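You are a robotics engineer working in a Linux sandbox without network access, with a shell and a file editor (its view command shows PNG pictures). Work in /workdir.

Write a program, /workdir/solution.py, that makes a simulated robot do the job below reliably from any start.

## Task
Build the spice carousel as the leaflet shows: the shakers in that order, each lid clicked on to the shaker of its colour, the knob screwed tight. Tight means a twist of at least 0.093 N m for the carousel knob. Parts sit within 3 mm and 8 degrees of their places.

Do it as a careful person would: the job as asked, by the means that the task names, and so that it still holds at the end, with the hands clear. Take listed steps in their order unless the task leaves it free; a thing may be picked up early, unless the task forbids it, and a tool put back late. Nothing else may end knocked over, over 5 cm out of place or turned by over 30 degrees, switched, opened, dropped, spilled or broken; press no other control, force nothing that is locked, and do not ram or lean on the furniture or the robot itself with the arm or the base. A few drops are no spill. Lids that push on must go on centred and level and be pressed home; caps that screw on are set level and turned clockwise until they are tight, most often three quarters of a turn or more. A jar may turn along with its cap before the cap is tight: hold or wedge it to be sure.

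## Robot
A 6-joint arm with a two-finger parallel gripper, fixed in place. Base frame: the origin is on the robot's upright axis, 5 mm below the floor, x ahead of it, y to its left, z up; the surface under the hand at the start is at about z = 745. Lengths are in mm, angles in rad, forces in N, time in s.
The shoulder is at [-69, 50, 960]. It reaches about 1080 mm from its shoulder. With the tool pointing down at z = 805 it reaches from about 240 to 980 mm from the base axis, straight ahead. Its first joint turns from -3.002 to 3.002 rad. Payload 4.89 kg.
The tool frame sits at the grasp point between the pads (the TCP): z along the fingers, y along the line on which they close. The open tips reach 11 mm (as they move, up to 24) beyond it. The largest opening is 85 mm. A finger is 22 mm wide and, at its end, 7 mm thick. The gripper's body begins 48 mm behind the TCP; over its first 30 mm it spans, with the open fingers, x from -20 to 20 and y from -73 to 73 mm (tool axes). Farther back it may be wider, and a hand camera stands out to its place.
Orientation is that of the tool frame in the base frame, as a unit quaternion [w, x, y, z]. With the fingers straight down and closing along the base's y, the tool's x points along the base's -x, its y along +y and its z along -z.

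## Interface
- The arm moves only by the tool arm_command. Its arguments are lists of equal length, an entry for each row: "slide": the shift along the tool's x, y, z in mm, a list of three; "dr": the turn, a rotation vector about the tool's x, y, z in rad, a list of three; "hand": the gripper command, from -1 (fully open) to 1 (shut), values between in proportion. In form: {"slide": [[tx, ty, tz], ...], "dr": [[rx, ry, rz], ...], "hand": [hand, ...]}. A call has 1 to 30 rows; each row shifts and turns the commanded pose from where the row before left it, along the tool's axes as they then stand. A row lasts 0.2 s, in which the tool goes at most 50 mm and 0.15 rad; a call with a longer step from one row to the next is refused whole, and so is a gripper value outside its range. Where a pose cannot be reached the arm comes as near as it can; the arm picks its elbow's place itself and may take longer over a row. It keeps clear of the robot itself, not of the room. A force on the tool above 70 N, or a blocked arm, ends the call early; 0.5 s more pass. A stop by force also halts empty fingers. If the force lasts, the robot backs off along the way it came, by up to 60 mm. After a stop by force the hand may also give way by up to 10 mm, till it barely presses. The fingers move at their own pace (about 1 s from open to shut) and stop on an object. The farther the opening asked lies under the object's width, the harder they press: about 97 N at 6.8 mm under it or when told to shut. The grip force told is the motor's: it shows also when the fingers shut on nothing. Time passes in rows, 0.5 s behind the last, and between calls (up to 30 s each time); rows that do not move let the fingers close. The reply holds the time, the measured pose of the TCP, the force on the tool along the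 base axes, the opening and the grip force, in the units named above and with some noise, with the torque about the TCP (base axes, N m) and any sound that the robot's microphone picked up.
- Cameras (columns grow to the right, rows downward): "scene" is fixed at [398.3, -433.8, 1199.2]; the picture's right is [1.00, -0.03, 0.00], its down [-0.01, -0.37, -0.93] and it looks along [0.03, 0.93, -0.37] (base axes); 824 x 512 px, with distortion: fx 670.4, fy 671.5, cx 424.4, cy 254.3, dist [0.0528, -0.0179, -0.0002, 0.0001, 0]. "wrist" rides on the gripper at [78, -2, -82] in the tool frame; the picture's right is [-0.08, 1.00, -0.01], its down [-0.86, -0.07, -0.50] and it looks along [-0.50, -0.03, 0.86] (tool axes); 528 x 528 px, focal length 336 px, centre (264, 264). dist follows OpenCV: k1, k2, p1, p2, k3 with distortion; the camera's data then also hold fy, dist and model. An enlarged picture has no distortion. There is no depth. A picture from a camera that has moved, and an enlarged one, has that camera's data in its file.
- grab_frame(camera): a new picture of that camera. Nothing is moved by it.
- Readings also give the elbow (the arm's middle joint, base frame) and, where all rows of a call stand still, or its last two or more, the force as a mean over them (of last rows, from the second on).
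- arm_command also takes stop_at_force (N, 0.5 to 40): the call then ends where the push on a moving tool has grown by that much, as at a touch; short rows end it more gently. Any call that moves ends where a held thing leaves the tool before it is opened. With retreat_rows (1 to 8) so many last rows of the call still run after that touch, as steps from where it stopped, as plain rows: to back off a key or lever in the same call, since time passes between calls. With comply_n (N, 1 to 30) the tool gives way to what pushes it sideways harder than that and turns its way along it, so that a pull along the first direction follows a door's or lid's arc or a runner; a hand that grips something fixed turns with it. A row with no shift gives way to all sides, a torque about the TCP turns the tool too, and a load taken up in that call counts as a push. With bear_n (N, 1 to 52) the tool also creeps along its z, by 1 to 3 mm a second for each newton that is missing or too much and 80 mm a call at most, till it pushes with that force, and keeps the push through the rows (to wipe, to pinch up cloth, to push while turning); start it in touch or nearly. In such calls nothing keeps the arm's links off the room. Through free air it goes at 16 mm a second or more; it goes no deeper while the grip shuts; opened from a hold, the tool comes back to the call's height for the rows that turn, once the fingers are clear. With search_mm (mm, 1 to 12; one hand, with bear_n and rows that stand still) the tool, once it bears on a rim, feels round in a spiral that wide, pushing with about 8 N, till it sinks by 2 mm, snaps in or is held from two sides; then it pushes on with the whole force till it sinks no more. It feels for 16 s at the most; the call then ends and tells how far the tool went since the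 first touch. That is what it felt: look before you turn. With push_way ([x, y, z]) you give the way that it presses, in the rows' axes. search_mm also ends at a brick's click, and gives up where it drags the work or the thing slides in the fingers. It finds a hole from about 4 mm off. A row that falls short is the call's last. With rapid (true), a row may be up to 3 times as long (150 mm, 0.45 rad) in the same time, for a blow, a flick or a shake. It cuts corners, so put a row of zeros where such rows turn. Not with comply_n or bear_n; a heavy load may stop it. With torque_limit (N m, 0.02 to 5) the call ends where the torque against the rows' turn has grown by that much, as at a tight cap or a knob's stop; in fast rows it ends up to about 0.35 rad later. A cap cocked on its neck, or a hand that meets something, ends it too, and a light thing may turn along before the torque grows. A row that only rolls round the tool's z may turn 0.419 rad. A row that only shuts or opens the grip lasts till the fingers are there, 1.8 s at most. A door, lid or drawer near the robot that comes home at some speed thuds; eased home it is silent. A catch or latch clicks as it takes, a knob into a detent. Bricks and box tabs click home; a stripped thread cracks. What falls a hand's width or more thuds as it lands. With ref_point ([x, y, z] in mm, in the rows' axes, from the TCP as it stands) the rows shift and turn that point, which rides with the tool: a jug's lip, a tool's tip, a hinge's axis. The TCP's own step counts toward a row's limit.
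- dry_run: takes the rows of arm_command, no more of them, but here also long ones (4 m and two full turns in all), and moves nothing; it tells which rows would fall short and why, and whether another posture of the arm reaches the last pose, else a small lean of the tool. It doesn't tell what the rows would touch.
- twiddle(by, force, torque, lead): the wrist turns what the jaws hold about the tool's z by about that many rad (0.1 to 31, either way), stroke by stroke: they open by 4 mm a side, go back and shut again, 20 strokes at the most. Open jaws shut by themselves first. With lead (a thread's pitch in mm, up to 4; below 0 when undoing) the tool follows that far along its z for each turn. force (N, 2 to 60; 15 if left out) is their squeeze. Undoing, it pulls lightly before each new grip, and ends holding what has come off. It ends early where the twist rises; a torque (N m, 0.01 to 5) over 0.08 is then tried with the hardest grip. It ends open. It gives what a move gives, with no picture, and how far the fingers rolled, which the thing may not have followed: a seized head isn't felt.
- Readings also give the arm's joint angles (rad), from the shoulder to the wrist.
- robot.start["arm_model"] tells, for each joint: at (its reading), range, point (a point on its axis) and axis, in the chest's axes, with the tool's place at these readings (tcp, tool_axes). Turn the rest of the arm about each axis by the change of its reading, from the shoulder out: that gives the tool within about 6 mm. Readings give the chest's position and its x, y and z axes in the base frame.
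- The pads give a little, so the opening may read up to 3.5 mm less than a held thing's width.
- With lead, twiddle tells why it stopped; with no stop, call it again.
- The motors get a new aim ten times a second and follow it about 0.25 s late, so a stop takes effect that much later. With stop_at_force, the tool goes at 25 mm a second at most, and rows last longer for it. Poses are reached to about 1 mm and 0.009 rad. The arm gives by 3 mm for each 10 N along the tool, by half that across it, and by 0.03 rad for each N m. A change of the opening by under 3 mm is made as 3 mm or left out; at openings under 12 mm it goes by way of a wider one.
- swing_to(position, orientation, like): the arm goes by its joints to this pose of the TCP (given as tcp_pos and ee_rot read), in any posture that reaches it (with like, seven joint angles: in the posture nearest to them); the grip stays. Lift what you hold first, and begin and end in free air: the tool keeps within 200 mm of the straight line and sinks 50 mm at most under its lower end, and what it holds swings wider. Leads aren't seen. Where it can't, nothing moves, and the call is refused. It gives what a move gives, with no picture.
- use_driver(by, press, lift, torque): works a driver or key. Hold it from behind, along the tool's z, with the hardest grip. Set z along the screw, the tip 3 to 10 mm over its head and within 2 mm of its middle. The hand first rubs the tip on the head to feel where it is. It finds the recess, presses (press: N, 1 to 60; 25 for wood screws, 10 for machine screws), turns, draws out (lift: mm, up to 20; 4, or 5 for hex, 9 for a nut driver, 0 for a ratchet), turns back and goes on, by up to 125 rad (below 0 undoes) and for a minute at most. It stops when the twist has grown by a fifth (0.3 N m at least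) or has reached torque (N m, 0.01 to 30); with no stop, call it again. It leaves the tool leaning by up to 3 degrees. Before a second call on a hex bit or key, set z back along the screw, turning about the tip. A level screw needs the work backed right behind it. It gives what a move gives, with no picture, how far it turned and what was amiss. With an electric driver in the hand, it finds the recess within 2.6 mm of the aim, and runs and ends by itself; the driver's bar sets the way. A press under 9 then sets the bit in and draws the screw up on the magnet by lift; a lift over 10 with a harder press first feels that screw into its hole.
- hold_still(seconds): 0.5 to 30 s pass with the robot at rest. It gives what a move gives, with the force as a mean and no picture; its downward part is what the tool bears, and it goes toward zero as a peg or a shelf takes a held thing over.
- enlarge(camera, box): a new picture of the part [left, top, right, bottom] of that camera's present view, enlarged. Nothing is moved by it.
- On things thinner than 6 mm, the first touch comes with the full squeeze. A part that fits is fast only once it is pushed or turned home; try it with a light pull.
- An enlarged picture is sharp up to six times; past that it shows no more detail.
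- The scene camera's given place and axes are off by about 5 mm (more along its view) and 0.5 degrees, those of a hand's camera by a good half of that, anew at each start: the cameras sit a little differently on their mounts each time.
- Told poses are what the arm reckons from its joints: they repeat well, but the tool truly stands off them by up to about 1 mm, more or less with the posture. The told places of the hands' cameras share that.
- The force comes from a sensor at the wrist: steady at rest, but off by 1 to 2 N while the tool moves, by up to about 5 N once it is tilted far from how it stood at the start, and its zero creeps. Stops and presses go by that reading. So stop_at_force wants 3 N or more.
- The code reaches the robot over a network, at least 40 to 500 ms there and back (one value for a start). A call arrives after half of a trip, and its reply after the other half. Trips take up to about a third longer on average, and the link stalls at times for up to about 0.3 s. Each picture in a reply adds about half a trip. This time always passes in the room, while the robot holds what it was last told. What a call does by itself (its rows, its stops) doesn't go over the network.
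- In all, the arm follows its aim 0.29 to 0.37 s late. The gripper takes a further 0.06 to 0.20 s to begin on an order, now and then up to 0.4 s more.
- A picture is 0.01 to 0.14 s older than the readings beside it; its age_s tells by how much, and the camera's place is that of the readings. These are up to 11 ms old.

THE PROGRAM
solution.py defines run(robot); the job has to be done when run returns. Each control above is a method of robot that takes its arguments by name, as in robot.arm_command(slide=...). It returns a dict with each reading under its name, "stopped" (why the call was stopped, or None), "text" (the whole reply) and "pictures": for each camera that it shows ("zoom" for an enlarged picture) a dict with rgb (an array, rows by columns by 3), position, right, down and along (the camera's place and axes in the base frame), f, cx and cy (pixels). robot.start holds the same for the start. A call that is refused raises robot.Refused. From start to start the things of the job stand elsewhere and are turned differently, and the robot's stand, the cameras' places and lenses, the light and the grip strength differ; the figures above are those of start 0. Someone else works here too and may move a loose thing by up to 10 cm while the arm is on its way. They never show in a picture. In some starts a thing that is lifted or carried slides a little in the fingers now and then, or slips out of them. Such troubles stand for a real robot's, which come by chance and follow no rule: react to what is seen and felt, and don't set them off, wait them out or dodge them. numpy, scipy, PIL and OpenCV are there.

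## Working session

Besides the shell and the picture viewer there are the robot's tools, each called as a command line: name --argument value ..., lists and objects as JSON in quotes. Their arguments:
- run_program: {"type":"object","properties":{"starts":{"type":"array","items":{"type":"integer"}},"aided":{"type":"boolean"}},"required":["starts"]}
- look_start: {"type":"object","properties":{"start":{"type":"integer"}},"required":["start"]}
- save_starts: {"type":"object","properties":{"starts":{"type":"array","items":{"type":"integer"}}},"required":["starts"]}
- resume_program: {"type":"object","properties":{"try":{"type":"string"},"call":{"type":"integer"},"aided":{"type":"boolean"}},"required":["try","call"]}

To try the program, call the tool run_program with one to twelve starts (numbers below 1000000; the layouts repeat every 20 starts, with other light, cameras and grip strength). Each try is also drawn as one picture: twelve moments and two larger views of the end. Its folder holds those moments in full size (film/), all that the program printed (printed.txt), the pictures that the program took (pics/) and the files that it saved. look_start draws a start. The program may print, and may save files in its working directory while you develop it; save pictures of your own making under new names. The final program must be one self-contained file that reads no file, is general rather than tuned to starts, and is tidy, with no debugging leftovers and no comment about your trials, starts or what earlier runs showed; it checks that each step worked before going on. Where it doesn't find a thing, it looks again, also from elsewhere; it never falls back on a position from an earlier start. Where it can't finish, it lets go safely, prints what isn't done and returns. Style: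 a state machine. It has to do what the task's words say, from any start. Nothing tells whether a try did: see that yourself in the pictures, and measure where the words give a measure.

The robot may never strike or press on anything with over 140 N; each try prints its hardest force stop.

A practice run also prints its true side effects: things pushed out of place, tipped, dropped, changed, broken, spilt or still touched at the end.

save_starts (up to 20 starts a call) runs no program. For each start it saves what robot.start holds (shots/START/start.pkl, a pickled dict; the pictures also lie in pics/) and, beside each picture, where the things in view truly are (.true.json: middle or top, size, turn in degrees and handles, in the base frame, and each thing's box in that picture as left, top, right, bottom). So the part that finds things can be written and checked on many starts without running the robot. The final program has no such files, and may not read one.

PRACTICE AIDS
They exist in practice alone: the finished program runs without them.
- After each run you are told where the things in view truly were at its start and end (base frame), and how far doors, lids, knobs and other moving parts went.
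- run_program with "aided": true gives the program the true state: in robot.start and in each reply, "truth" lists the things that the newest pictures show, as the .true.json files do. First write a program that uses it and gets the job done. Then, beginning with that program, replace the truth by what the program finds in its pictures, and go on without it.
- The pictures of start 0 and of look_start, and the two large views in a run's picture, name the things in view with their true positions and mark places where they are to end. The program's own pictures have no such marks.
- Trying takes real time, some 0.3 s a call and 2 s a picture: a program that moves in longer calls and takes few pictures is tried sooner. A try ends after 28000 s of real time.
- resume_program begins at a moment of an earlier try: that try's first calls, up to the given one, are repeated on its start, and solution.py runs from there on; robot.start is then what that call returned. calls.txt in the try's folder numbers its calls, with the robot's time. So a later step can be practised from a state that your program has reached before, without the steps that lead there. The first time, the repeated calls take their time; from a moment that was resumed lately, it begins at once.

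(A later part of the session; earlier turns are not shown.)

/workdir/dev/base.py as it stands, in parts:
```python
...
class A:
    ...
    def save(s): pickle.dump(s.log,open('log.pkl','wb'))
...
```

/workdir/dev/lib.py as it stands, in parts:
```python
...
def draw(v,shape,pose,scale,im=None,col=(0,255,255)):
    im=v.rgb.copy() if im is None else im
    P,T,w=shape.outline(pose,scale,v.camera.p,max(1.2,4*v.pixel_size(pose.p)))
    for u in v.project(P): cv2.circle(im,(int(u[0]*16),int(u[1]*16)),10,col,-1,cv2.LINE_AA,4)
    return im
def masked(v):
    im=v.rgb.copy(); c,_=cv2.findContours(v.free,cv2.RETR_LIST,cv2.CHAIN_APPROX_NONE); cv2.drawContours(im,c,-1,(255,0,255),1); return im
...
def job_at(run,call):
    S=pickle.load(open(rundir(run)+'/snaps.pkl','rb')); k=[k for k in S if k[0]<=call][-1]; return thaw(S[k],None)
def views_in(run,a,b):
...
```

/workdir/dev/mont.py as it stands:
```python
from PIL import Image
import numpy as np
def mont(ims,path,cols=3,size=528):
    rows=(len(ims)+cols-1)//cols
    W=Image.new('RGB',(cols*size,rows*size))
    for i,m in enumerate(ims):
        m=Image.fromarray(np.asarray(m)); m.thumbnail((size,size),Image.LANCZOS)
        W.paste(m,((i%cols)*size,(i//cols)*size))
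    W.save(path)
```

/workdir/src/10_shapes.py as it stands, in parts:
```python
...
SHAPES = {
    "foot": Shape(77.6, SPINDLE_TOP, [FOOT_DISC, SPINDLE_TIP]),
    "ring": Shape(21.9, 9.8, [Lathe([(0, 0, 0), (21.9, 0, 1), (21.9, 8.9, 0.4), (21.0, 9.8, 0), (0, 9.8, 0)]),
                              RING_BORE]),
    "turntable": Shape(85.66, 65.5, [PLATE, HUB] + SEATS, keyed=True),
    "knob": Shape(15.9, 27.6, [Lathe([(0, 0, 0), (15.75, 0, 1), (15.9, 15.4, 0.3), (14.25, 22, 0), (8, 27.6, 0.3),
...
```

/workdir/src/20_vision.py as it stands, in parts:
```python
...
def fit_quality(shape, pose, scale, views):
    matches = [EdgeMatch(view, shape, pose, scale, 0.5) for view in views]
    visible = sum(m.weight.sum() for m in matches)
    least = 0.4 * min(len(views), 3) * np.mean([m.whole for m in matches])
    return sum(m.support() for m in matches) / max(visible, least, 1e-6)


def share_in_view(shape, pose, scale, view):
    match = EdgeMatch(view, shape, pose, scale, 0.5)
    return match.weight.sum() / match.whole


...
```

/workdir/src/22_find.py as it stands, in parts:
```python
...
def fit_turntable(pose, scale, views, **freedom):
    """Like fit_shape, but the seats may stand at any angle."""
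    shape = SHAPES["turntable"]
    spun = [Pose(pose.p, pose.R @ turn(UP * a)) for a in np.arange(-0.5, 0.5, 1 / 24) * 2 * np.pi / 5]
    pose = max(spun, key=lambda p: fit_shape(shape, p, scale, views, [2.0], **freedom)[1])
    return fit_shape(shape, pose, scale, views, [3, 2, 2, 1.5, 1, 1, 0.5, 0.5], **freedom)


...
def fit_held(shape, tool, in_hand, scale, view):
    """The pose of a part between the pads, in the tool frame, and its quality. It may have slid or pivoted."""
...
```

run_program --starts '[28,30,34,35,36,37,38,23]' --aided true

```text
start 28: the program ran to its end; ended at 837 s after 476 calls; force stops 0; side effects: none; picture: runs/014_start28/film.png
truly, at the start (base frame, mm): bearing ring middle [326.0, 434.0, 748.0], turned 121.0 degrees; spice turntable middle [353.0, 665.0, 776.0], turned -30.0 degrees; red paprika shaker middle [596.0, 336.0, 777.0], turned 97.0 degrees; green marjoram shaker middle [390.0, 379.0, 777.0], turned -159.0 degrees; yellow caraway shaker middle [843.0, 332.0, 777.0], turned 51.0 degrees; black pepper shaker middle [545.0, 251.0, 777.0], turned 31.0 degrees; blue garlic shaker middle [628.0, 234.0, 777.0], turned -21.0 degrees; red shaker lid middle [426.0, 329.0, 749.0], turned 101.0 degrees; green shaker lid middle [742.0, 221.0, 751.0], turned -52.0 degrees; yellow shaker lid middle [201.0, 537.0, 747.0], turned 67.0 degrees; black shaker lid middle [803.0, 293.0, 751.0], turned -78.0 degrees; blue shaker lid middle [584.0, 169.0, 748.0], turned -143.0 degrees; carousel knob middle [232.0, 612.0, 757.0], turned 83.0 degrees; carousel foot middle [526.0, 478.0, 804.0], turned -44.0 degrees; carousel parts board middle [513.0, 464.0, 739.0], turned -44.0 degrees
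truly, at the end (base frame, mm): spice turntable middle [527.0, 478.0, 811.0], turned -44.0 degrees; red paprika shaker middle [487.0, 437.0, 820.0], turned 114.0 degrees; green marjoram shaker middle [552.0, 428.0, 820.0], turned 128.0 degrees; yellow caraway shaker middle [583.0, 487.0, 819.0], turned 69.0 degrees; black pepper shaker middle [535.0, 535.0, 819.0], turned 93.0 degrees; blue garlic shaker middle [476.0, 502.0, 819.0], turned -65.0 degrees; red shaker lid middle [487.0, 437.0, 851.0], turned 94.0 degrees; green shaker lid middle [552.0, 428.0, 851.0], turned -84.0 degrees; yellow shaker lid middle [583.0, 487.0, 851.0], turned 59.0 degrees; black shaker lid middle [535.0, 535.0, 851.0], turned -18.0 degrees; blue shaker lid middle [476.0, 502.0, 851.0], turned 152.0 degrees; carousel knob middle [526.0, 478.0, 864.0], turned -22.0 degrees; carousel foot middle [526.0, 478.0, 804.0], turned -48.0 degrees; carousel parts board middle [513.0, 464.0, 739.0], turned -44.0 degrees
The carousel is built.

start 30: the program ran to its end; ended at 850 s after 519 calls; force stops 0; side effects: none; picture: runs/014_start30/film.png
truly, at the start (base frame, mm): bearing ring middle [305.0, 636.0, 742.0], turned -115.0 degrees; spice turntable middle [447.0, 779.0, 772.0], turned -79.0 degrees; red paprika shaker middle [643.0, 453.0, 772.0], turned -166.0 degrees; green marjoram shaker middle [795.0, 381.0, 772.0], turned -90.0 degrees; yellow caraway shaker middle [853.0, 279.0, 764.0], turned 25.0 degrees; black pepper shaker middle [697.0, 270.0, 772.0], turned -99.0 degrees; blue garlic shaker middle [640.0, 302.0, 772.0], turned 88.0 degrees; red shaker lid middle [785.0, 227.0, 743.0], turned -18.0 degrees; green shaker lid middle [718.0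, 197.0, 744.0], turned -40.0 degrees; yellow shaker lid middle [709.0, 343.0, 747.0], turned -14.0 degrees; black shaker lid middle [542.0, 405.0, 747.0], turned -137.0 degrees; blue shaker lid middle [929.0, 347.0, 738.0], turned 164.0 degrees; carousel knob middle [374.0, 659.0, 753.0], turned -144.0 degrees; carousel parts board middle [606.0, 548.0, 735.0], turned -48.0 degrees; carousel foot middle [621.0, 561.0, 799.0], turned -48.0 degrees
truly, at the end (base frame, mm): spice turntable middle [622.0, 560.0, 806.0], turned -114.0 degrees; red paprika shaker middle [584.0, 520.0, 814.0], turned 158.0 degrees; green marjoram shaker middle [649.0, 513.0, 814.0], turned -141.0 degrees; yellow caraway shaker middle [676.0, 573.0, 814.0], turned 42.0 degrees; black pepper shaker middle [628.0, 616.0, 814.0], turned -30.0 degrees; blue garlic shaker middle [570.0, 582.0, 814.0], turned 45.0 degrees; red shaker lid middle [584.0, 520.0, 846.0], turned 74.0 degrees; green shaker lid middle [649.0, 513.0, 846.0], turned -161.0 degrees; yellow shaker lid middle [676.0, 573.0, 846.0], turned 10.0 degrees; black shaker lid middle [628.0, 616.0, 846.0], turned -96.0 degrees; blue shaker lid middle [570.0, 582.0, 846.0], turned 165.0 degrees; carousel knob middle [621.0, 561.0, 858.0], turned -36.0 degrees; carousel foot middle [621.0, 561.0, 799.0], turned -48.0 degrees; carousel parts board middle [606.0, 548.0, 735.0], turned -48.0 degrees; spice carousel leaflet middle [807.0, 727.0, 864.0], turned -48.0 degrees
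The carousel is built.

start 34: the program ran to its end; ended at 968 s after 512 calls; force stops 0; side effects: none; picture: runs/014_start34/film.png
truly, at the start (base frame, mm): bearing ring middle [671.0, 262.0, 757.0], turned -140.0 degrees; spice turntable middle [875.0, 262.0, 788.0], turned -64.0 degrees; red paprika shaker middle [896.0, -209.0, 788.0], turned 30.0 degrees; green marjoram shaker middle [931.0, -112.0, 788.0], turned 47.0 degrees; yellow caraway shaker middle [830.0, -189.0, 788.0], turned -18.0 degrees; black pepper shaker middle [942.0, -277.0, 788.0], turned -172.0 degrees; blue garlic shaker middle [595.0, -178.0, 767.0], turned -94.0 degrees; red shaker lid middle [749.0, -268.0, 763.0], turned 27.0 degrees; green shaker lid middle [697.0, -108.0, 763.0], turned -1.0 degrees; yellow shaker lid middle [663.0, -67.0, 763.0], turned 82.0 degrees; black shaker lid middle [684.0, 18.0, 763.0], turned 25.0 degrees; blue shaker lid middle [761.0, -189.0, 763.0], turned -62.0 degrees; carousel knob middle [776.0, 139.0, 770.0], turned -69.0 degrees
truly, at the end (base frame, mm): spice turntable middle [845.0, 31.0, 821.0], turned -93.0 degrees; red paprika shaker middle [791.0, 34.0, 829.0], turned 46.0 degrees; green marjoram shaker middle [825.0, -19.0, 829.0], turned 124.0 degrees; yellow caraway shaker middle [888.0, -3.0, 829.0], turned -17.0 degrees; black pepper shaker middle [891.0, 62.0, 829.0], turned -110.0 degrees; blue garlic shaker middle [830.0, 85.0, 829.0], turned -172.0 degrees; red shaker lid middle [791.0, 34.0, 860.0], turned 58.0 degrees; green shaker lid middle [825.0, -19.0, 860.0], turned 75.0 degrees; yellow shaker lid middle [888.0, -3.0, 860.0], turned 89.0 degrees; black shaker lid middle [891.0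, 62.0, 860.0], turned 54.0 degrees; blue shaker lid middle [830.0, 85.0, 860.0], turned -122.0 degrees; carousel knob middle [845.0, 32.0, 872.0], turned -108.0 degrees; carousel foot middle [845.0, 32.0, 814.0], turned -95.0 degrees; carousel parts board middle [826.0, 33.0, 752.0], turned -95.0 degrees
The carousel is built.

start 35: the program ran to its end; ended at 1050 s after 653 calls; force stops 0; side effects: none; picture: runs/014_start35/film.png
truly, at the start (base frame, mm): bearing ring middle [496.0, 181.0, 755.0], turned 158.0 degrees; spice turntable middle [747.0, 314.0, 785.0], turned 82.0 degrees; red paprika shaker middle [474.0, -275.0, 785.0], turned 110.0 degrees; green marjoram shaker middle [641.0, -278.0, 785.0], turned 104.0 degrees; yellow caraway shaker middle [498.0, -133.0, 785.0], turned 108.0 degrees; black pepper shaker middle [668.0, -118.0, 785.0], turned -23.0 degrees; blue garlic shaker middle [783.0, -295.0, 785.0], turned -86.0 degrees; red shaker lid middle [560.0, -209.0, 761.0], turned -2.0 degrees; green shaker lid middle [484.0, -28.0, 758.0], turned 165.0 degrees; yellow shaker lid middle [566.0, -265.0, 761.0], turned -137.0 degrees; black shaker lid middle [522.0, 94.0, 761.0], turned -56.0 degrees; blue shaker lid middle [569.0, -80.0, 761.0], turned 139.0 degrees; carousel knob middle [531.0, 231.0, 767.0], turned 120.0 degrees; carousel foot middle [678.0, 33.0, 811.0], turned -95.0 degrees; carousel parts board middle [658.0, 35.0, 749.0], turned -95.0 degrees
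truly, at the end (base frame, mm): spice turntable middle [677.0, 35.0, 818.0], turned 49.0 degrees; red paprika shaker middle [622.0, 39.0, 826.0], turned 125.0 degrees; green marjoram shaker middle [656.0, -14.0, 826.0], turned -159.0 degrees; yellow caraway shaker middle [718.0, -1.0, 826.0], turned 115.0 degrees; black pepper shaker middle [724.0, 63.0, 826.0], turned 26.0 degrees; blue garlic shaker middle [665.0, 87.0, 826.0], turned 42.0 degrees; red shaker lid middle [622.0, 39.0, 856.0], turned 36.0 degrees; green shaker lid middle [656.0, -14.0, 856.0], turned 105.0 degrees; yellow shaker lid middle [718.0, -1.0, 856.0], turned -115.0 degrees; black shaker lid middle [522.0, 94.0, 761.0], turned -56.0 degrees; blue shaker lid middle [569.0, -80.0, 761.0], turned 139.0 degrees; carousel knob middle [677.0, 34.0, 868.0], turned 95.0 degrees; carousel foot middle [677.0, 34.0, 811.0], turned -96.0 degrees; carousel parts board middle [658.0, 35.0, 749.0], turned -95.0 degrees
CARRY (turntable): the arm did not get there: stopped in row 4: the held thing left the tool; the commanded pose is now the measured one
PICK (red shaker): the arm did not get there: stopped in row 6: the held thing left the tool; the commanded pose is now the measured one
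LOCATE (black lid): the black lid is not where it was seen
LOCATE (black lid): the black lid is not where it was seen
LOCATE (black lid): the black lid is not where it was seen
LOCATE (black lid): the black lid is not where it was seen
LOCATE (black lid): the black lid is not where it was seen
LOCATE (black lid): the black lid is not where it was seen
LOCATE (black lid): the black lid is not where it was seen
LOCATE (black lid): the black lid is not where it was seen
Not done: black lid, blue lid

start 36: the program ran to its end; ended at 935 s after 533 calls; force stops 0; side effects: none; picture: runs/014_start36/film.png
truly, at the start (base frame, mm): bearing ring middle [673.0, 303.0, 748.0], turned -157.0 degrees; spice turntable middle [409.0, 697.0, 776.0], turned -175.0 degrees; red paprika shaker middle [722.0, 398.0, 776.0], turned -150.0 degrees; green marjoram shaker middle [562.0, 207.0, 776.0], turned 58.0 degrees; yellow caraway shaker middle [668.0, 484.0, 776.0], turned -167.0 degrees; black pepper shaker middle [553.0, 133.0, 756.0], turned 131.0 degrees; blue garlic shaker middle [848.0, 186.0, 755.0], turned 41.0 degrees; red shaker lid middle [625.0, 342.0, 751.0], turned 40.0 degrees; green shaker lid middle [479.0, 365.0, 751.0], turned 55.0 degrees; yellow shaker lid middle [584.0, 261.0, 751.0], turned -106.0 degrees; black shaker lid middle [698.0, 242.0, 751.0], turned -126.0 degrees; blue shaker lid middle [823.0, 357.0, 751.0], turned -79.0 degrees; carousel knob middle [291.0, 576.0, 757.0], turned -148.0 degrees; carousel foot middle [557.0, 464.0, 803.0], turned -47.0 degrees; carousel parts board middle [543.0, 452.0, 739.0], turned -47.0 degrees
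truly, at the end (base frame, mm): spice turntable middle [558.0, 465.0, 810.0], turned 170.0 degrees; red paprika shaker middle [518.0, 427.0, 818.0], turned -141.0 degrees; green marjoram shaker middle [581.0, 415.0, 818.0], turned 15.0 degrees; yellow caraway shaker middle [613.0, 472.0, 818.0], turned -112.0 degrees; black pepper shaker middle [567.0, 520.0, 818.0], turned -180.0 degrees; blue garlic shaker middle [509.0, 491.0, 818.0], turned 122.0 degrees; red shaker lid middle [518.0, 427.0, 850.0], turned 102.0 degrees; green shaker lid middle [581.0, 415.0, 850.0], turned 24.0 degrees; yellow shaker lid middle [613.0, 472.0, 850.0], turned -90.0 degrees; black shaker lid middle [567.0, 520.0, 850.0], turned -74.0 degrees; blue shaker lid middle [509.0, 491.0, 850.0], turned -132.0 degrees; carousel knob middle [557.0, 465.0, 862.0], turned 139.0 degrees; carousel foot middle [557.0, 465.0, 803.0], turned -48.0 degrees; carousel parts board middle [544.0, 452.0, 739.0], turned -47.0 degrees
LOWER (knob): it sticks
The carousel is built.

start 37: the program ran to its end; ended at 910 s after 565 calls; force stops 0; side effects: none; picture: runs/014_start37/film.png
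truly, at the start (base frame, mm): bearing ring middle [193.0, 505.0, 748.0], turned 72.0 degrees; spice turntable middle [186.0, 757.0, 783.0], turned 57.0 degrees; red paprika shaker middle [442.0, 406.0, 784.0], turned 102.0 degrees; green marjoram shaker middle [551.0, 293.0, 784.0], turned 23.0 degrees; yellow caraway shaker middle [530.0, 554.0, 784.0], turned 99.0 degrees; black pepper shaker middle [704.0, 402.0, 775.0], turned 127.0 degrees; blue garlic shaker middle [750.0, 539.0, 763.0], turned 144.0 degrees; red shaker lid middle [472.0, 462.0, 759.0], turned 179.0 degrees; green shaker lid middle [488.0, 272.0, 755.0], turned -157.0 degrees; yellow shaker lid middle [339.0, 455.0, 759.0], turned -72.0 degrees; black shaker lid middle [423.0, 340.0, 758.0], turned 53.0 degrees; blue shaker lid middle [631.0, 365.0, 757.0], turned -171.0 degrees; carousel knob middle [100.0, 590.0, 756.0], turned -58.0 degrees; carousel parts board middle [377.0, 579.0, 748.0], turned -40.0 degrees; carousel foot middle [389.0, 593.0, 809.0], turned -40.0 degrees
truly, at the end (base frame, mm): spice turntable middle [390.0, 594.0, 816.0], turned 35.0 degrees; red paprika shaker middle [357.0, 550.0, 824.0], turned 118.0 degrees; green marjoram shaker middle [420.0, 550.0, 824.0], turned 122.0 degrees; yellow caraway shaker middle [440.0, 609.0, 824.0], turned 102.0 degrees; black pepper shaker middle [391.0, 647.0, 824.0], turned -164.0 degrees; blue garlic shaker middle [339.0, 611.0, 824.0], turned -3.0 degrees; red shaker lid middle [357.0, 550.0, 854.0], turned -164.0 degrees; green shaker lid middle [420.0, 550.0, 854.0], turned -142.0 degrees; yellow shaker lid middle [440.0, 609.0, 854.0], turned -62.0 degrees; black shaker lid middle [391.0, 647.0, 854.0], turned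 85.0 degrees; blue shaker lid middle [339.0, 611.0, 854.0], turned -149.0 degrees; carousel knob middle [389.0, 594.0, 866.0], turned -8.0 degrees; carousel foot middle [389.0, 594.0, 809.0], turned -40.0 degrees; carousel parts board middle [377.0, 579.0, 748.0], turned -40.0 degrees; spice carousel leaflet middle [566.0, 775.0, 876.0], turned -41.0 degrees
PICK (knob): the fingers are 21.1 mm apart, so they don't hold the knob
The carousel is built.

start 38: the program ran to its end; ended at 755 s after 492 calls; force stops 0; side effects: none; picture: runs/014_start38/film.png
truly, at the start (base frame, mm): bearing ring middle [688.0, 316.0, 757.0], turned -135.0 degrees; spice turntable middle [274.0, 733.0, 783.0], turned 59.0 degrees; red paprika shaker middle [376.0, 333.0, 775.0], turned -15.0 degrees; green marjoram shaker middle [618.0, 182.0, 775.0], turned 116.0 degrees; yellow caraway shaker middle [525.0, 406.0, 784.0], turned -146.0 degrees; black pepper shaker middle [809.0, 408.0, 775.0], turned 89.0 degrees; blue garlic shaker middle [486.0, 176.0, 763.0], turned 145.0 degrees; red shaker lid middle [252.0, 478.0, 759.0], turned -111.0 degrees; green shaker lid middle [646.0, 430.0, 759.0], turned 168.0 degrees; yellow shaker lid middle [426.0, 387.0, 759.0], turned 102.0 degrees; blue shaker lid middle [318.0, 424.0, 759.0], turned 140.0 degrees; carousel knob middle [290.0, 572.0, 765.0], turned 156.0 degrees
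truly, at the end (base frame, mm): spice turntable middle [450.0, 521.0, 816.0], turned 32.0 degrees; red paprika shaker middle [416.0, 481.0, 824.0], turned 1.0 degrees; green marjoram shaker middle [477.0, 476.0, 824.0], turned 73.0 degrees; yellow caraway shaker middle [502.0, 534.0, 824.0], turned -167.0 degrees; black pepper shaker middle [454.0, 574.0, 824.0], turned 158.0 degrees; blue garlic shaker middle [400.0, 542.0, 824.0], turned 9.0 degrees; red shaker lid middle [416.0, 481.0, 854.0], turned -117.0 degrees; green shaker lid middle [477.0, 476.0, 854.0], turned 130.0 degrees; yellow shaker lid middle [502.0, 534.0, 854.0], turned 107.0 degrees; black shaker lid middle [454.0, 574.0, 854.0], turned 77.0 degrees; blue shaker lid middle [400.0, 542.0, 854.0], turned 66.0 degrees; carousel knob middle [449.0, 522.0, 866.0], turned 46.0 degrees; carousel foot middle [449.0, 522.0, 809.0], turned -43.0 degrees; carousel parts board middle [437.0, 508.0, 748.0], turned -42.0 degrees
The carousel is built.

start 23: the program ran to its end; ended at 801 s after 464 calls; force stops 0; side effects: none; picture: runs/014_start23/film.png
truly, at the start (base frame, mm): bearing ring middle [440.0, 296.0, 745.0], turned -170.0 degrees; spice turntable middle [338.0, 630.0, 773.0], turned 63.0 degrees; red paprika shaker middle [603.0, 130.0, 773.0], turned 156.0 degrees; green marjoram shaker middle [638.0, 202.0, 773.0], turned -147.0 degrees; yellow caraway shaker middle [553.0, 197.0, 773.0], turned 118.0 degrees; black pepper shaker middle [488.0, 340.0, 773.0], turned -29.0 degrees; blue garlic shaker middle [753.0, 358.0, 773.0], turned -30.0 degrees; red shaker lid middle [426.0, 351.0, 748.0], turned 3.0 degrees; green shaker lid middle [804.0,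 308.0, 745.0], turned 68.0 degrees; yellow shaker lid middle [544.0, 260.0, 748.0], turned -73.0 degrees; black shaker lid middle [730.0, 294.0, 748.0], turned 163.0 degrees; blue shaker lid middle [491.0, 238.0, 748.0], turned -177.0 degrees; carousel knob middle [241.0, 492.0, 754.0], turned -128.0 degrees; carousel foot middle [484.0, 484.0, 799.0], turned -45.0 degrees; carousel parts board middle [471.0, 470.0, 736.0], turned -45.0 degrees
truly, at the end (base frame, mm): spice turntable middle [485.0, 483.0, 807.0], turned 28.0 degrees; red paprika shaker middle [446.0, 444.0, 815.0], turned -166.0 degrees; green marjoram shaker middle [510.0, 434.0, 815.0], turned 168.0 degrees; yellow caraway shaker middle [539.0, 493.0, 815.0], turned 139.0 degrees; black pepper shaker middle [493.0, 539.0, 815.0], turned 24.0 degrees; blue garlic shaker middle [435.0, 508.0, 815.0], turned -82.0 degrees; red shaker lid middle [446.0, 444.0, 846.0], turned 12.0 degrees; green shaker lid middle [510.0, 434.0, 846.0], turned 98.0 degrees; yellow shaker lid middle [539.0, 493.0, 846.0], turned -58.0 degrees; black shaker lid middle [493.0, 539.0, 846.0], turned -144.0 degrees; blue shaker lid middle [435.0, 508.0, 846.0], turned 137.0 degrees; carousel knob middle [484.0, 484.0, 858.0], turned -93.0 degrees; carousel foot middle [484.0, 484.0, 799.0], turned -46.0 degrees; carousel parts board middle [471.0, 470.0, 736.0], turned -45.0 degrees
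PICK (yellow shaker): the yellow shaker has moved
LOCATE (yellow shaker): the yellow shaker is not where it was seen
The carousel is built.
```

```bash
cd /workdir; python3 dev/rep.py 014 | cut -c1-250; grep -E "locate black lid|tint black" runs/014_start35/dbg.txt | head -8; grep -h -E "tint " runs/01[34]*/dbg.txt | awk '{$1="";print}' | sed 's/[][]//g' | python3 -c "
import sys,collections,numpy as np
D=collections.defaultdict(list)
for l in sys.stdin:
    t=l.split()
    if t[-1]!='None': D[t[1],t[2]].append([float(t[3]),float(t[4])])
for k,v in sorted(D.items()): v=np.array(v); print(k,len(v),v.min(0),np.median(v,0),v.max(0))
"
```

```text
== 014_start23 The carousel is built. | t 798.3 4] real 1013.03 cpu 100.51 | minq loc 0.07 last 0.05 hold 0.60 track 0.56 sight 0.42 base 0.71 insp 0.50 | snaps low low low low 20 | strokes 10 setdowns 0
    [226] SETBACK PICK yellow shaker the yellow shaker has moved
    [233] SETBACK LOCATE yellow shaker the yellow shaker is not where it was seen
== 014_start28 The carousel is built. | t 834.3 476] real 976.36 cpu 34.59 | minq loc 0.69 last 0.65 hold 0.66 track 0.65 sight 0.40 base 0.69 insp 0.65 | snaps low 20 low low 20 | strokes 12 setdowns 0
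== 014_start30 The carousel is built. | t 847.9 19] real 1445.44 cpu 66.38 | minq loc 0.66 last 0.64 hold 0.38 track 0.63 sight 0.53 base 0.72 insp 0.37 | snaps low 20 32 32 32 | strokes 11 setdowns 1
== 014_start34 The carousel is built. | t 965.3 12] real 1191.75 cpu 60.12 | minq loc 0.68 last 0.68 hold 0.55 track 0.58 sight 0.52 base 0.70 insp 0.64 | snaps low low low 20 low | strokes 10 setdowns 2
== 014_start35 Not done: black lid, blue lid | t 1047.0 53] real 1138.79 cpu 82.59 | minq loc 0.71 last 0.70 hold 0.72 track 0.70 sight 0.54 base 0.64 insp 0.70 | snaps 32 42 32 | strokes 8 setdowns 1
    [79]     arm_command {} heard: thud | stopped in row 4: the held thing left the tool; the commanded pose is now the measured one [716.0, 195.8, 923.7] [0.1, 0.2, 0.3] [-0
    [79] SETBACK CARRY turntable the arm did not get there: stopped in row 4: the held thing left the tool; the commanded pose is now the measured one
    [213] SETBACK PICK red shaker the arm did not get there: stopped in row 6: the held thing left the tool; the commanded pose is now the measured one
    [498] SETBACK LOCATE black lid the black lid is not where it was seen
    [520] SETBACK LOCATE black lid the black lid is not where it was seen
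    [542] SETBACK LOCATE black lid the black lid is not where it was seen
    [564] SETBACK LOCATE black lid the black lid is not where it was seen
    [586] SETBACK LOCATE black lid the black lid is not where it was seen
    [608] SETBACK LOCATE black lid the black lid is not where it was seen
    [630] SETBACK LOCATE black lid the black lid is not where it was seen
    [652] SETBACK LOCATE black lid the black lid is not where it was seen
== 014_start36 The carousel is built. | t 932.4 533] real 1204.78 cpu 63.2 | minq loc 0.48 last 0.65 hold 0.48 track 0.57 sight 0.44 base 0.67 insp 0.52 | snaps 42 42 42 42 42 | strokes 9 setdowns 3
    [109] SETBACK LOWER knob it sticks
== 014_start37 The carousel is built. | t 907.9 65] real 1174.68 cpu 88.29 | minq loc 0.69 last 0.63 hold 0.66 track 0.68 sight 0.53 base 0.74 insp 0.67 | snaps 42 42 42 52 52 | strokes 10 setdowns 2
    [104] SETBACK PICK knob the fingers are 21.1 mm apart, so they don't hold the knob
== 014_start38 The carousel is built. | t 752.8 492] real 984.62 cpu 63.04 | minq loc 0.64 last 0.62 hold 0.63 track 0.61 sight 0.47 base 0.70 insp 0.61 | snaps 20 20 20 low 32 | strokes 9 setdowns 1
[318] tint black shaker [ 0.05 -0.02]
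[498] locate black lid [521.46  93.86 754.11] 0.39 0.76 moved [0.76 0.37 0.16] above board 0.23
[498] tint black lid [-0.07  0.19]
[520] locate black lid [521.54  93.82 753.77] 0.33 0.75 moved [ 0.78  0.4  -0.21] above board -0.11
[520] tint black lid [-0.09  0.2 ]
[542] locate black lid [521.5   93.83 754.13] 0.61 0.75 moved [0.66 0.51 0.11] above board 0.25
[542] tint black lid [-0.09  0.18]
[564] locate black lid [521.65  93.81 753.7 ] 0.71 0.81 moved [ 0.86  0.37 -0.33] above board -0.18
('black', 'lid') 18 [-0.09 -0.05] [-0.065  0.145] [0.13 0.2 ]
('black', 'shaker') 25 [-0.04 -0.25] [ 0.05 -0.04] [0.24 0.1 ]
('blue', 'lid') 11 [-0.82  0.58] [-0.61  0.66] [-0.41  0.93]
('blue', 'shaker') 31 [-0.75  0.45] [-0.51  0.62] [-0.35  0.83]
('green', 'lid') 14 [-0.86 -1.01] [-0.665 -0.68 ] [-0.57 -0.45]
('green', 'shaker') 23 [-0.79 -0.94] [-0.57 -0.74] [-0.17 -0.43]
('red', 'lid') 12 [ 1.17 -1.14] [ 1.38  -0.075] [1.6  0.26]
('red', 'shaker') 31 [ 1.14 -1.08] [ 1.38 -0.02] [1.85 0.49]
('yellow', 'lid') 11 [-0.04 -2.23] [ 0.22 -1.43] [ 0.31 -0.86]
('yellow', 'shaker') 26 [ 0.1 -2.8] [ 0.245 -1.525] [ 0.45 -0.68]
```

```bash
cd /workdir && grep -E "hold|inspect" runs/014_start30/dbg.txt | awk '{q=($2=="hold")?$(NF-2):$NF; if(q<0.6)print}' | cut -c1-170; echo; dev/seg 014_start36 92 135 200 "STATE|tint|stroke|torque_limit"; grep -E "locate" runs/014_start36/dbg.txt | cut -c1-120; dev/seg 014_start37 94 135 200 "STATE|tint|stroke|torque_limit"
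```

```text
[80] hold turntable [-1.38 -0.37 59.65] [ 0. -0. -1.] -> [-1.44 -0.27 59.91] [ 0. -0. -1.] 0.38 27.5 28.42
[89] inspect turntable [-0.28  0.02 -0.32] 0.19 0.37

[93] locate knob [291.8  575.14 742.94] 0.54 0.64 moved [-0.61 -1.26  0.76] above board -0.83
[93] grasp [291.9  574.96 768.06] slant 0.0 roll 0.01 47.26 True 133.55
[95] last look [ 0.1   0.15 -0.  ] 0.78
[99]    held kept [-0.04  0.33 25.09] [ -0.28  -0.01 -57.3 ] 0.85 free [-0.27  0.36 25.26] [  0.24  -0.17 -57.3 ] 0.86
[99] hold knob [-0.06 -0.05 24.86] [-0.01 -0.   -1.  ] -> [-0.04  0.33 25.09] [-0. -0. -1.] 0.86 31.2 31.26
[101] sight turntable [ 0.18  0.35 -0.01] -0.09 0.64
[103]    held kept [-0.01  0.31 25.07] [ -0.27  -0.   -57.3 ] 0.75 free [-0.07  0.32 25.05] [  0.25  -0.09 -57.3 ] 0.76
[103] hold knob [-0.04  0.33 25.09] [-0. -0. -1.] -> [-0.01  0.31 25.07] [-0. -0. -1.] 0.75 31.2 31.26
[107] lined up [0.24 0.4  0.01] [ 0.5 -0.5  0.1]
[108]     arm_command {'stop_at_force': 8} stopped in row 4: touch [558.2, 463.4, 885.2] [0.5, -1.0, 1.2] [0.11, 0.1, 0.01] 31.2
[108] lowered 11.68 [ 0.5 -1.   1.2]
[109]    held kept [ 0.02  0.32 25.06] [ -0.26  -0.01 -57.3 ] 0.72 free [-0.06  0.33 25.09] [  0.11  -0.15 -57.3 ] 0.73
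[109] hold knob [-0.01  0.31 25.07] [-0. -0. -1.] -> [ 0.02  0.32 25.06] [-0. -0. -1.] 0.72 31.2 31.26
[109] SETBACK LOWER knob it sticks
[114] track turntable [ 0.04  0.27 -0.28] 0.04 0.57
[116] sight turntable [-0.12 -0.2  -0.01] -0.04 0.65
[118]    held kept [ 0.01  0.31 25.05] [ -0.25  -0.   -57.3 ] 0.75 free [-0.09  0.34 25.08] [  0.13  -0.11 -57.3 ] 0.76
[118] hold knob [ 0.02  0.32 25.06] [-0. -0. -1.] -> [ 0.01  0.31 25.05] [-0. -0. -1.] 0.76 31.2 31.26
[122] lined up [-0.91 -0.58  0.64] [ 0.  -1.3  0.1]
[123]     arm_command {'stop_at_force': 8} stopped in row 5: touch [558.0, 462.7, 879.4] [0.3, -1.0, 1.2] [0.14, 0.06, 0.01] 31.2
[123] lowered 5.91 [ 0.3 -1.   1.2]

[41] locate ring [673.46 301.4  743.01] 0.96 0.75 moved [ 0.09 -0.37 -0.28] above board -0.76
[70] locate turntable [410.82 696.01 743.48] 0.18 0.59 moved [-0.12  0.01  0.67] above board -0.28
[93] locate knob [291.8  575.14 742.94] 0.54 0.64 moved [-0.61 -1.26  0.76] above board -0.83
[182] locate red shaker [721.98 395.33 742.57] 1.01 0.68 moved [-0.37 -1.15 -0.18] above board -1.19
[209] locate green shaker [561.65 206.26 742.36] 0.85 0.67 moved [ 0.53 -1.03 -1.17] above board -1.4
[236] locate yellow shaker [669.42 481.69 743.91] 0.77 0.68 moved [-0.51 -1.41 -1.04] above board 0.15
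[261] locate black shaker [576.06 152.89 754.71] 89.18 0.48 moved [-0.11 -1.28  1.57] above board 10.94
[279] locate black shaker [373.83 500.02 742.88] 0.51 0.68 moved [ 0.52  0.75 -1.78] above board -0.88
[304] locate blue shaker [827.39 207.55 754.8 ] 90.15 0.83 moved [ 0.29 -0.05  0.03] above board 11.03
[322] locate blue shaker [372.92 518.56 743.33] 0.96 0.63 moved [-1.36 -1.57 -0.25] above board -0.44
[348] locate red lid [625.51 340.7  742.2 ] 0.33 0.64 moved [ 0.18 -0.73  0.13] above board -1.57
[384] locate green lid [479.91 364.83 741.47] 4.03 0.63 moved [ 0.13  1.11 -1.71] above board -2.29
[402] locate green lid [370.81 478.56 742.58] 1.06 0.69 moved [-0.96 -0.43  0.64] above board -1.18
[435] locate yellow lid [584.23 260.35 742.5 ] 1.14 0.68 moved [ 0.81 -0.38  0.58] above board -1.27
[469] locate black lid [698.8  240.83 742.02] 3.17 0.64 moved [ 1.41 -0.26  0.43] above board -1.74
[505] locate blue lid [824.39 355.01 742.35] 2.19 0.74 moved [-0.32 -0.33 -0.16] above board -1.41
[99] locate knob [101.19 589.78 743.83] 0.34 0.76 moved [-0.68 -0.4   0.65] above board -8.34
[99] grasp [101.08 589.71 768.98] slant 0.0 roll 0.35 46.13 True 136.93
[101] last look [ 0.05  0.14 -0.  ] 0.78
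[104] SETBACK PICK knob the fingers are 21.1 mm apart, so they don't hold the knob
[122] map knob [ 25. 578. 756.] t3 q0.77; red shaker [443. 406. 785.] t0 q0.70; green shaker [551. 293. 786.] t1 q0.64; yellow shaker [530. 554. 786.] t1 q0.66; black shaker [705. 402. 775.] t0 q0.69;
[128] locate knob [ 24.67 578.41 743.57] 0.32 0.73 moved [ 0.07 -0.66  0.68] above board -8.61
[128] grasp [ 24.64 578.29 768.72] slant 0.0 roll 0.05 46.13 True 212.34
[130] last look [ 0.2   0.03 -0.  ] 0.75
[135]    held kept [-0.1   0.11 25.83] [  0.1   0.  -57.3] 0.8 free [-0.34  0.07 25.99] [  0.61   0.19 -57.3 ] 0.82
[135] hold knob [ 0.05 -0.45 25.83] [ 0.  0. -1.] -> [-0.1   0.11 25.83] [ 0.  0. -1.] 0.81 30.0 30.13
```

```bash
cd /workdir && grep -h -E "hold turntable|inspect turntable|locate turntable" runs/01[34]*/dbg.txt | awk '{q=($2=="hold")?$(NF-2):($2=="inspect"?$NF:""); if($2=="locate"){split($0,a,"] "); split(a[3],b," "); q=b[2]; printf "\n"}; printf "%s %s  ",$2,q}'; echo; cat > dev/t10.py <<'EOF'
exec(open('dev/lib.py').read())
ims=[]
j,V=views_in('14_30',79,80); v=V[0]; w=j.world
p,q=fit_held(SHAPES['turntable'],v.tool,w.in_hand,w.scale,v); print(q,share_in_view(SHAPES['turntable'],v.tool@p,w.scale,v))
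ims.append(cv2.resize(draw(v,SHAPES['turntable'],v.tool@p,w.scale,masked(v)),(600,600)))
j,V=views_in('14_30',85,89); w=job_at('14_30',89).world
for v in V[-2:]:
    ims.append(cv2.resize(draw(v,SHAPES['turntable'],w.built['turntable'].pose,w.scale,masked(v)),(600,600)))
    print(fit_quality(SHAPES['turntable'],w.built['turntable'].pose,w.scale,[v]))
print(fit_turntable(w.built['turntable'].pose,w.scale,V[-2:])[1])
Image.fromarray(np.hstack(ims)).save('v/r.png')
EOF
python3 dev/t10.py
```

```text
locate 0.68  hold 0.71  hold 0.72  inspect 0.64  
locate 0.67  hold 0.68  hold 0.7  inspect 0.66  
locate 0.58  hold 0.64  hold 0.64  inspect 0.6  
locate 0.7  hold 0.68  hold 0.68  inspect 0.68  
locate 0.52  hold 0.6  hold 0.6  inspect 0.5  
locate 0.69  hold 0.69  hold 0.66  inspect 0.68  
locate 0.66  hold 0.67  hold 0.38  inspect 0.37  
locate 0.69  hold 0.73  hold 0.7  inspect 0.64  
locate 0.75  hold 0.72  
locate 0.74  hold 0.72  hold 0.72  inspect 0.7  
locate 0.59  hold 0.66  hold 0.66  inspect 0.52  
locate 0.69  hold 0.68  hold 0.67  inspect 0.67  
locate 0.64  hold 0.65  hold 0.63  inspect 0.61  
   held kept [-1.44 -0.27 59.91] [  0.19  -0.01 -57.3 ] 0.38 free [-1.82  0.09 59.5 ] [  0.55   0.79 -57.29] 0.36
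0.38384905484716075 0.7468666529689748
0.36253726457777025
0.37740650972512907
0.6446650876869517
```

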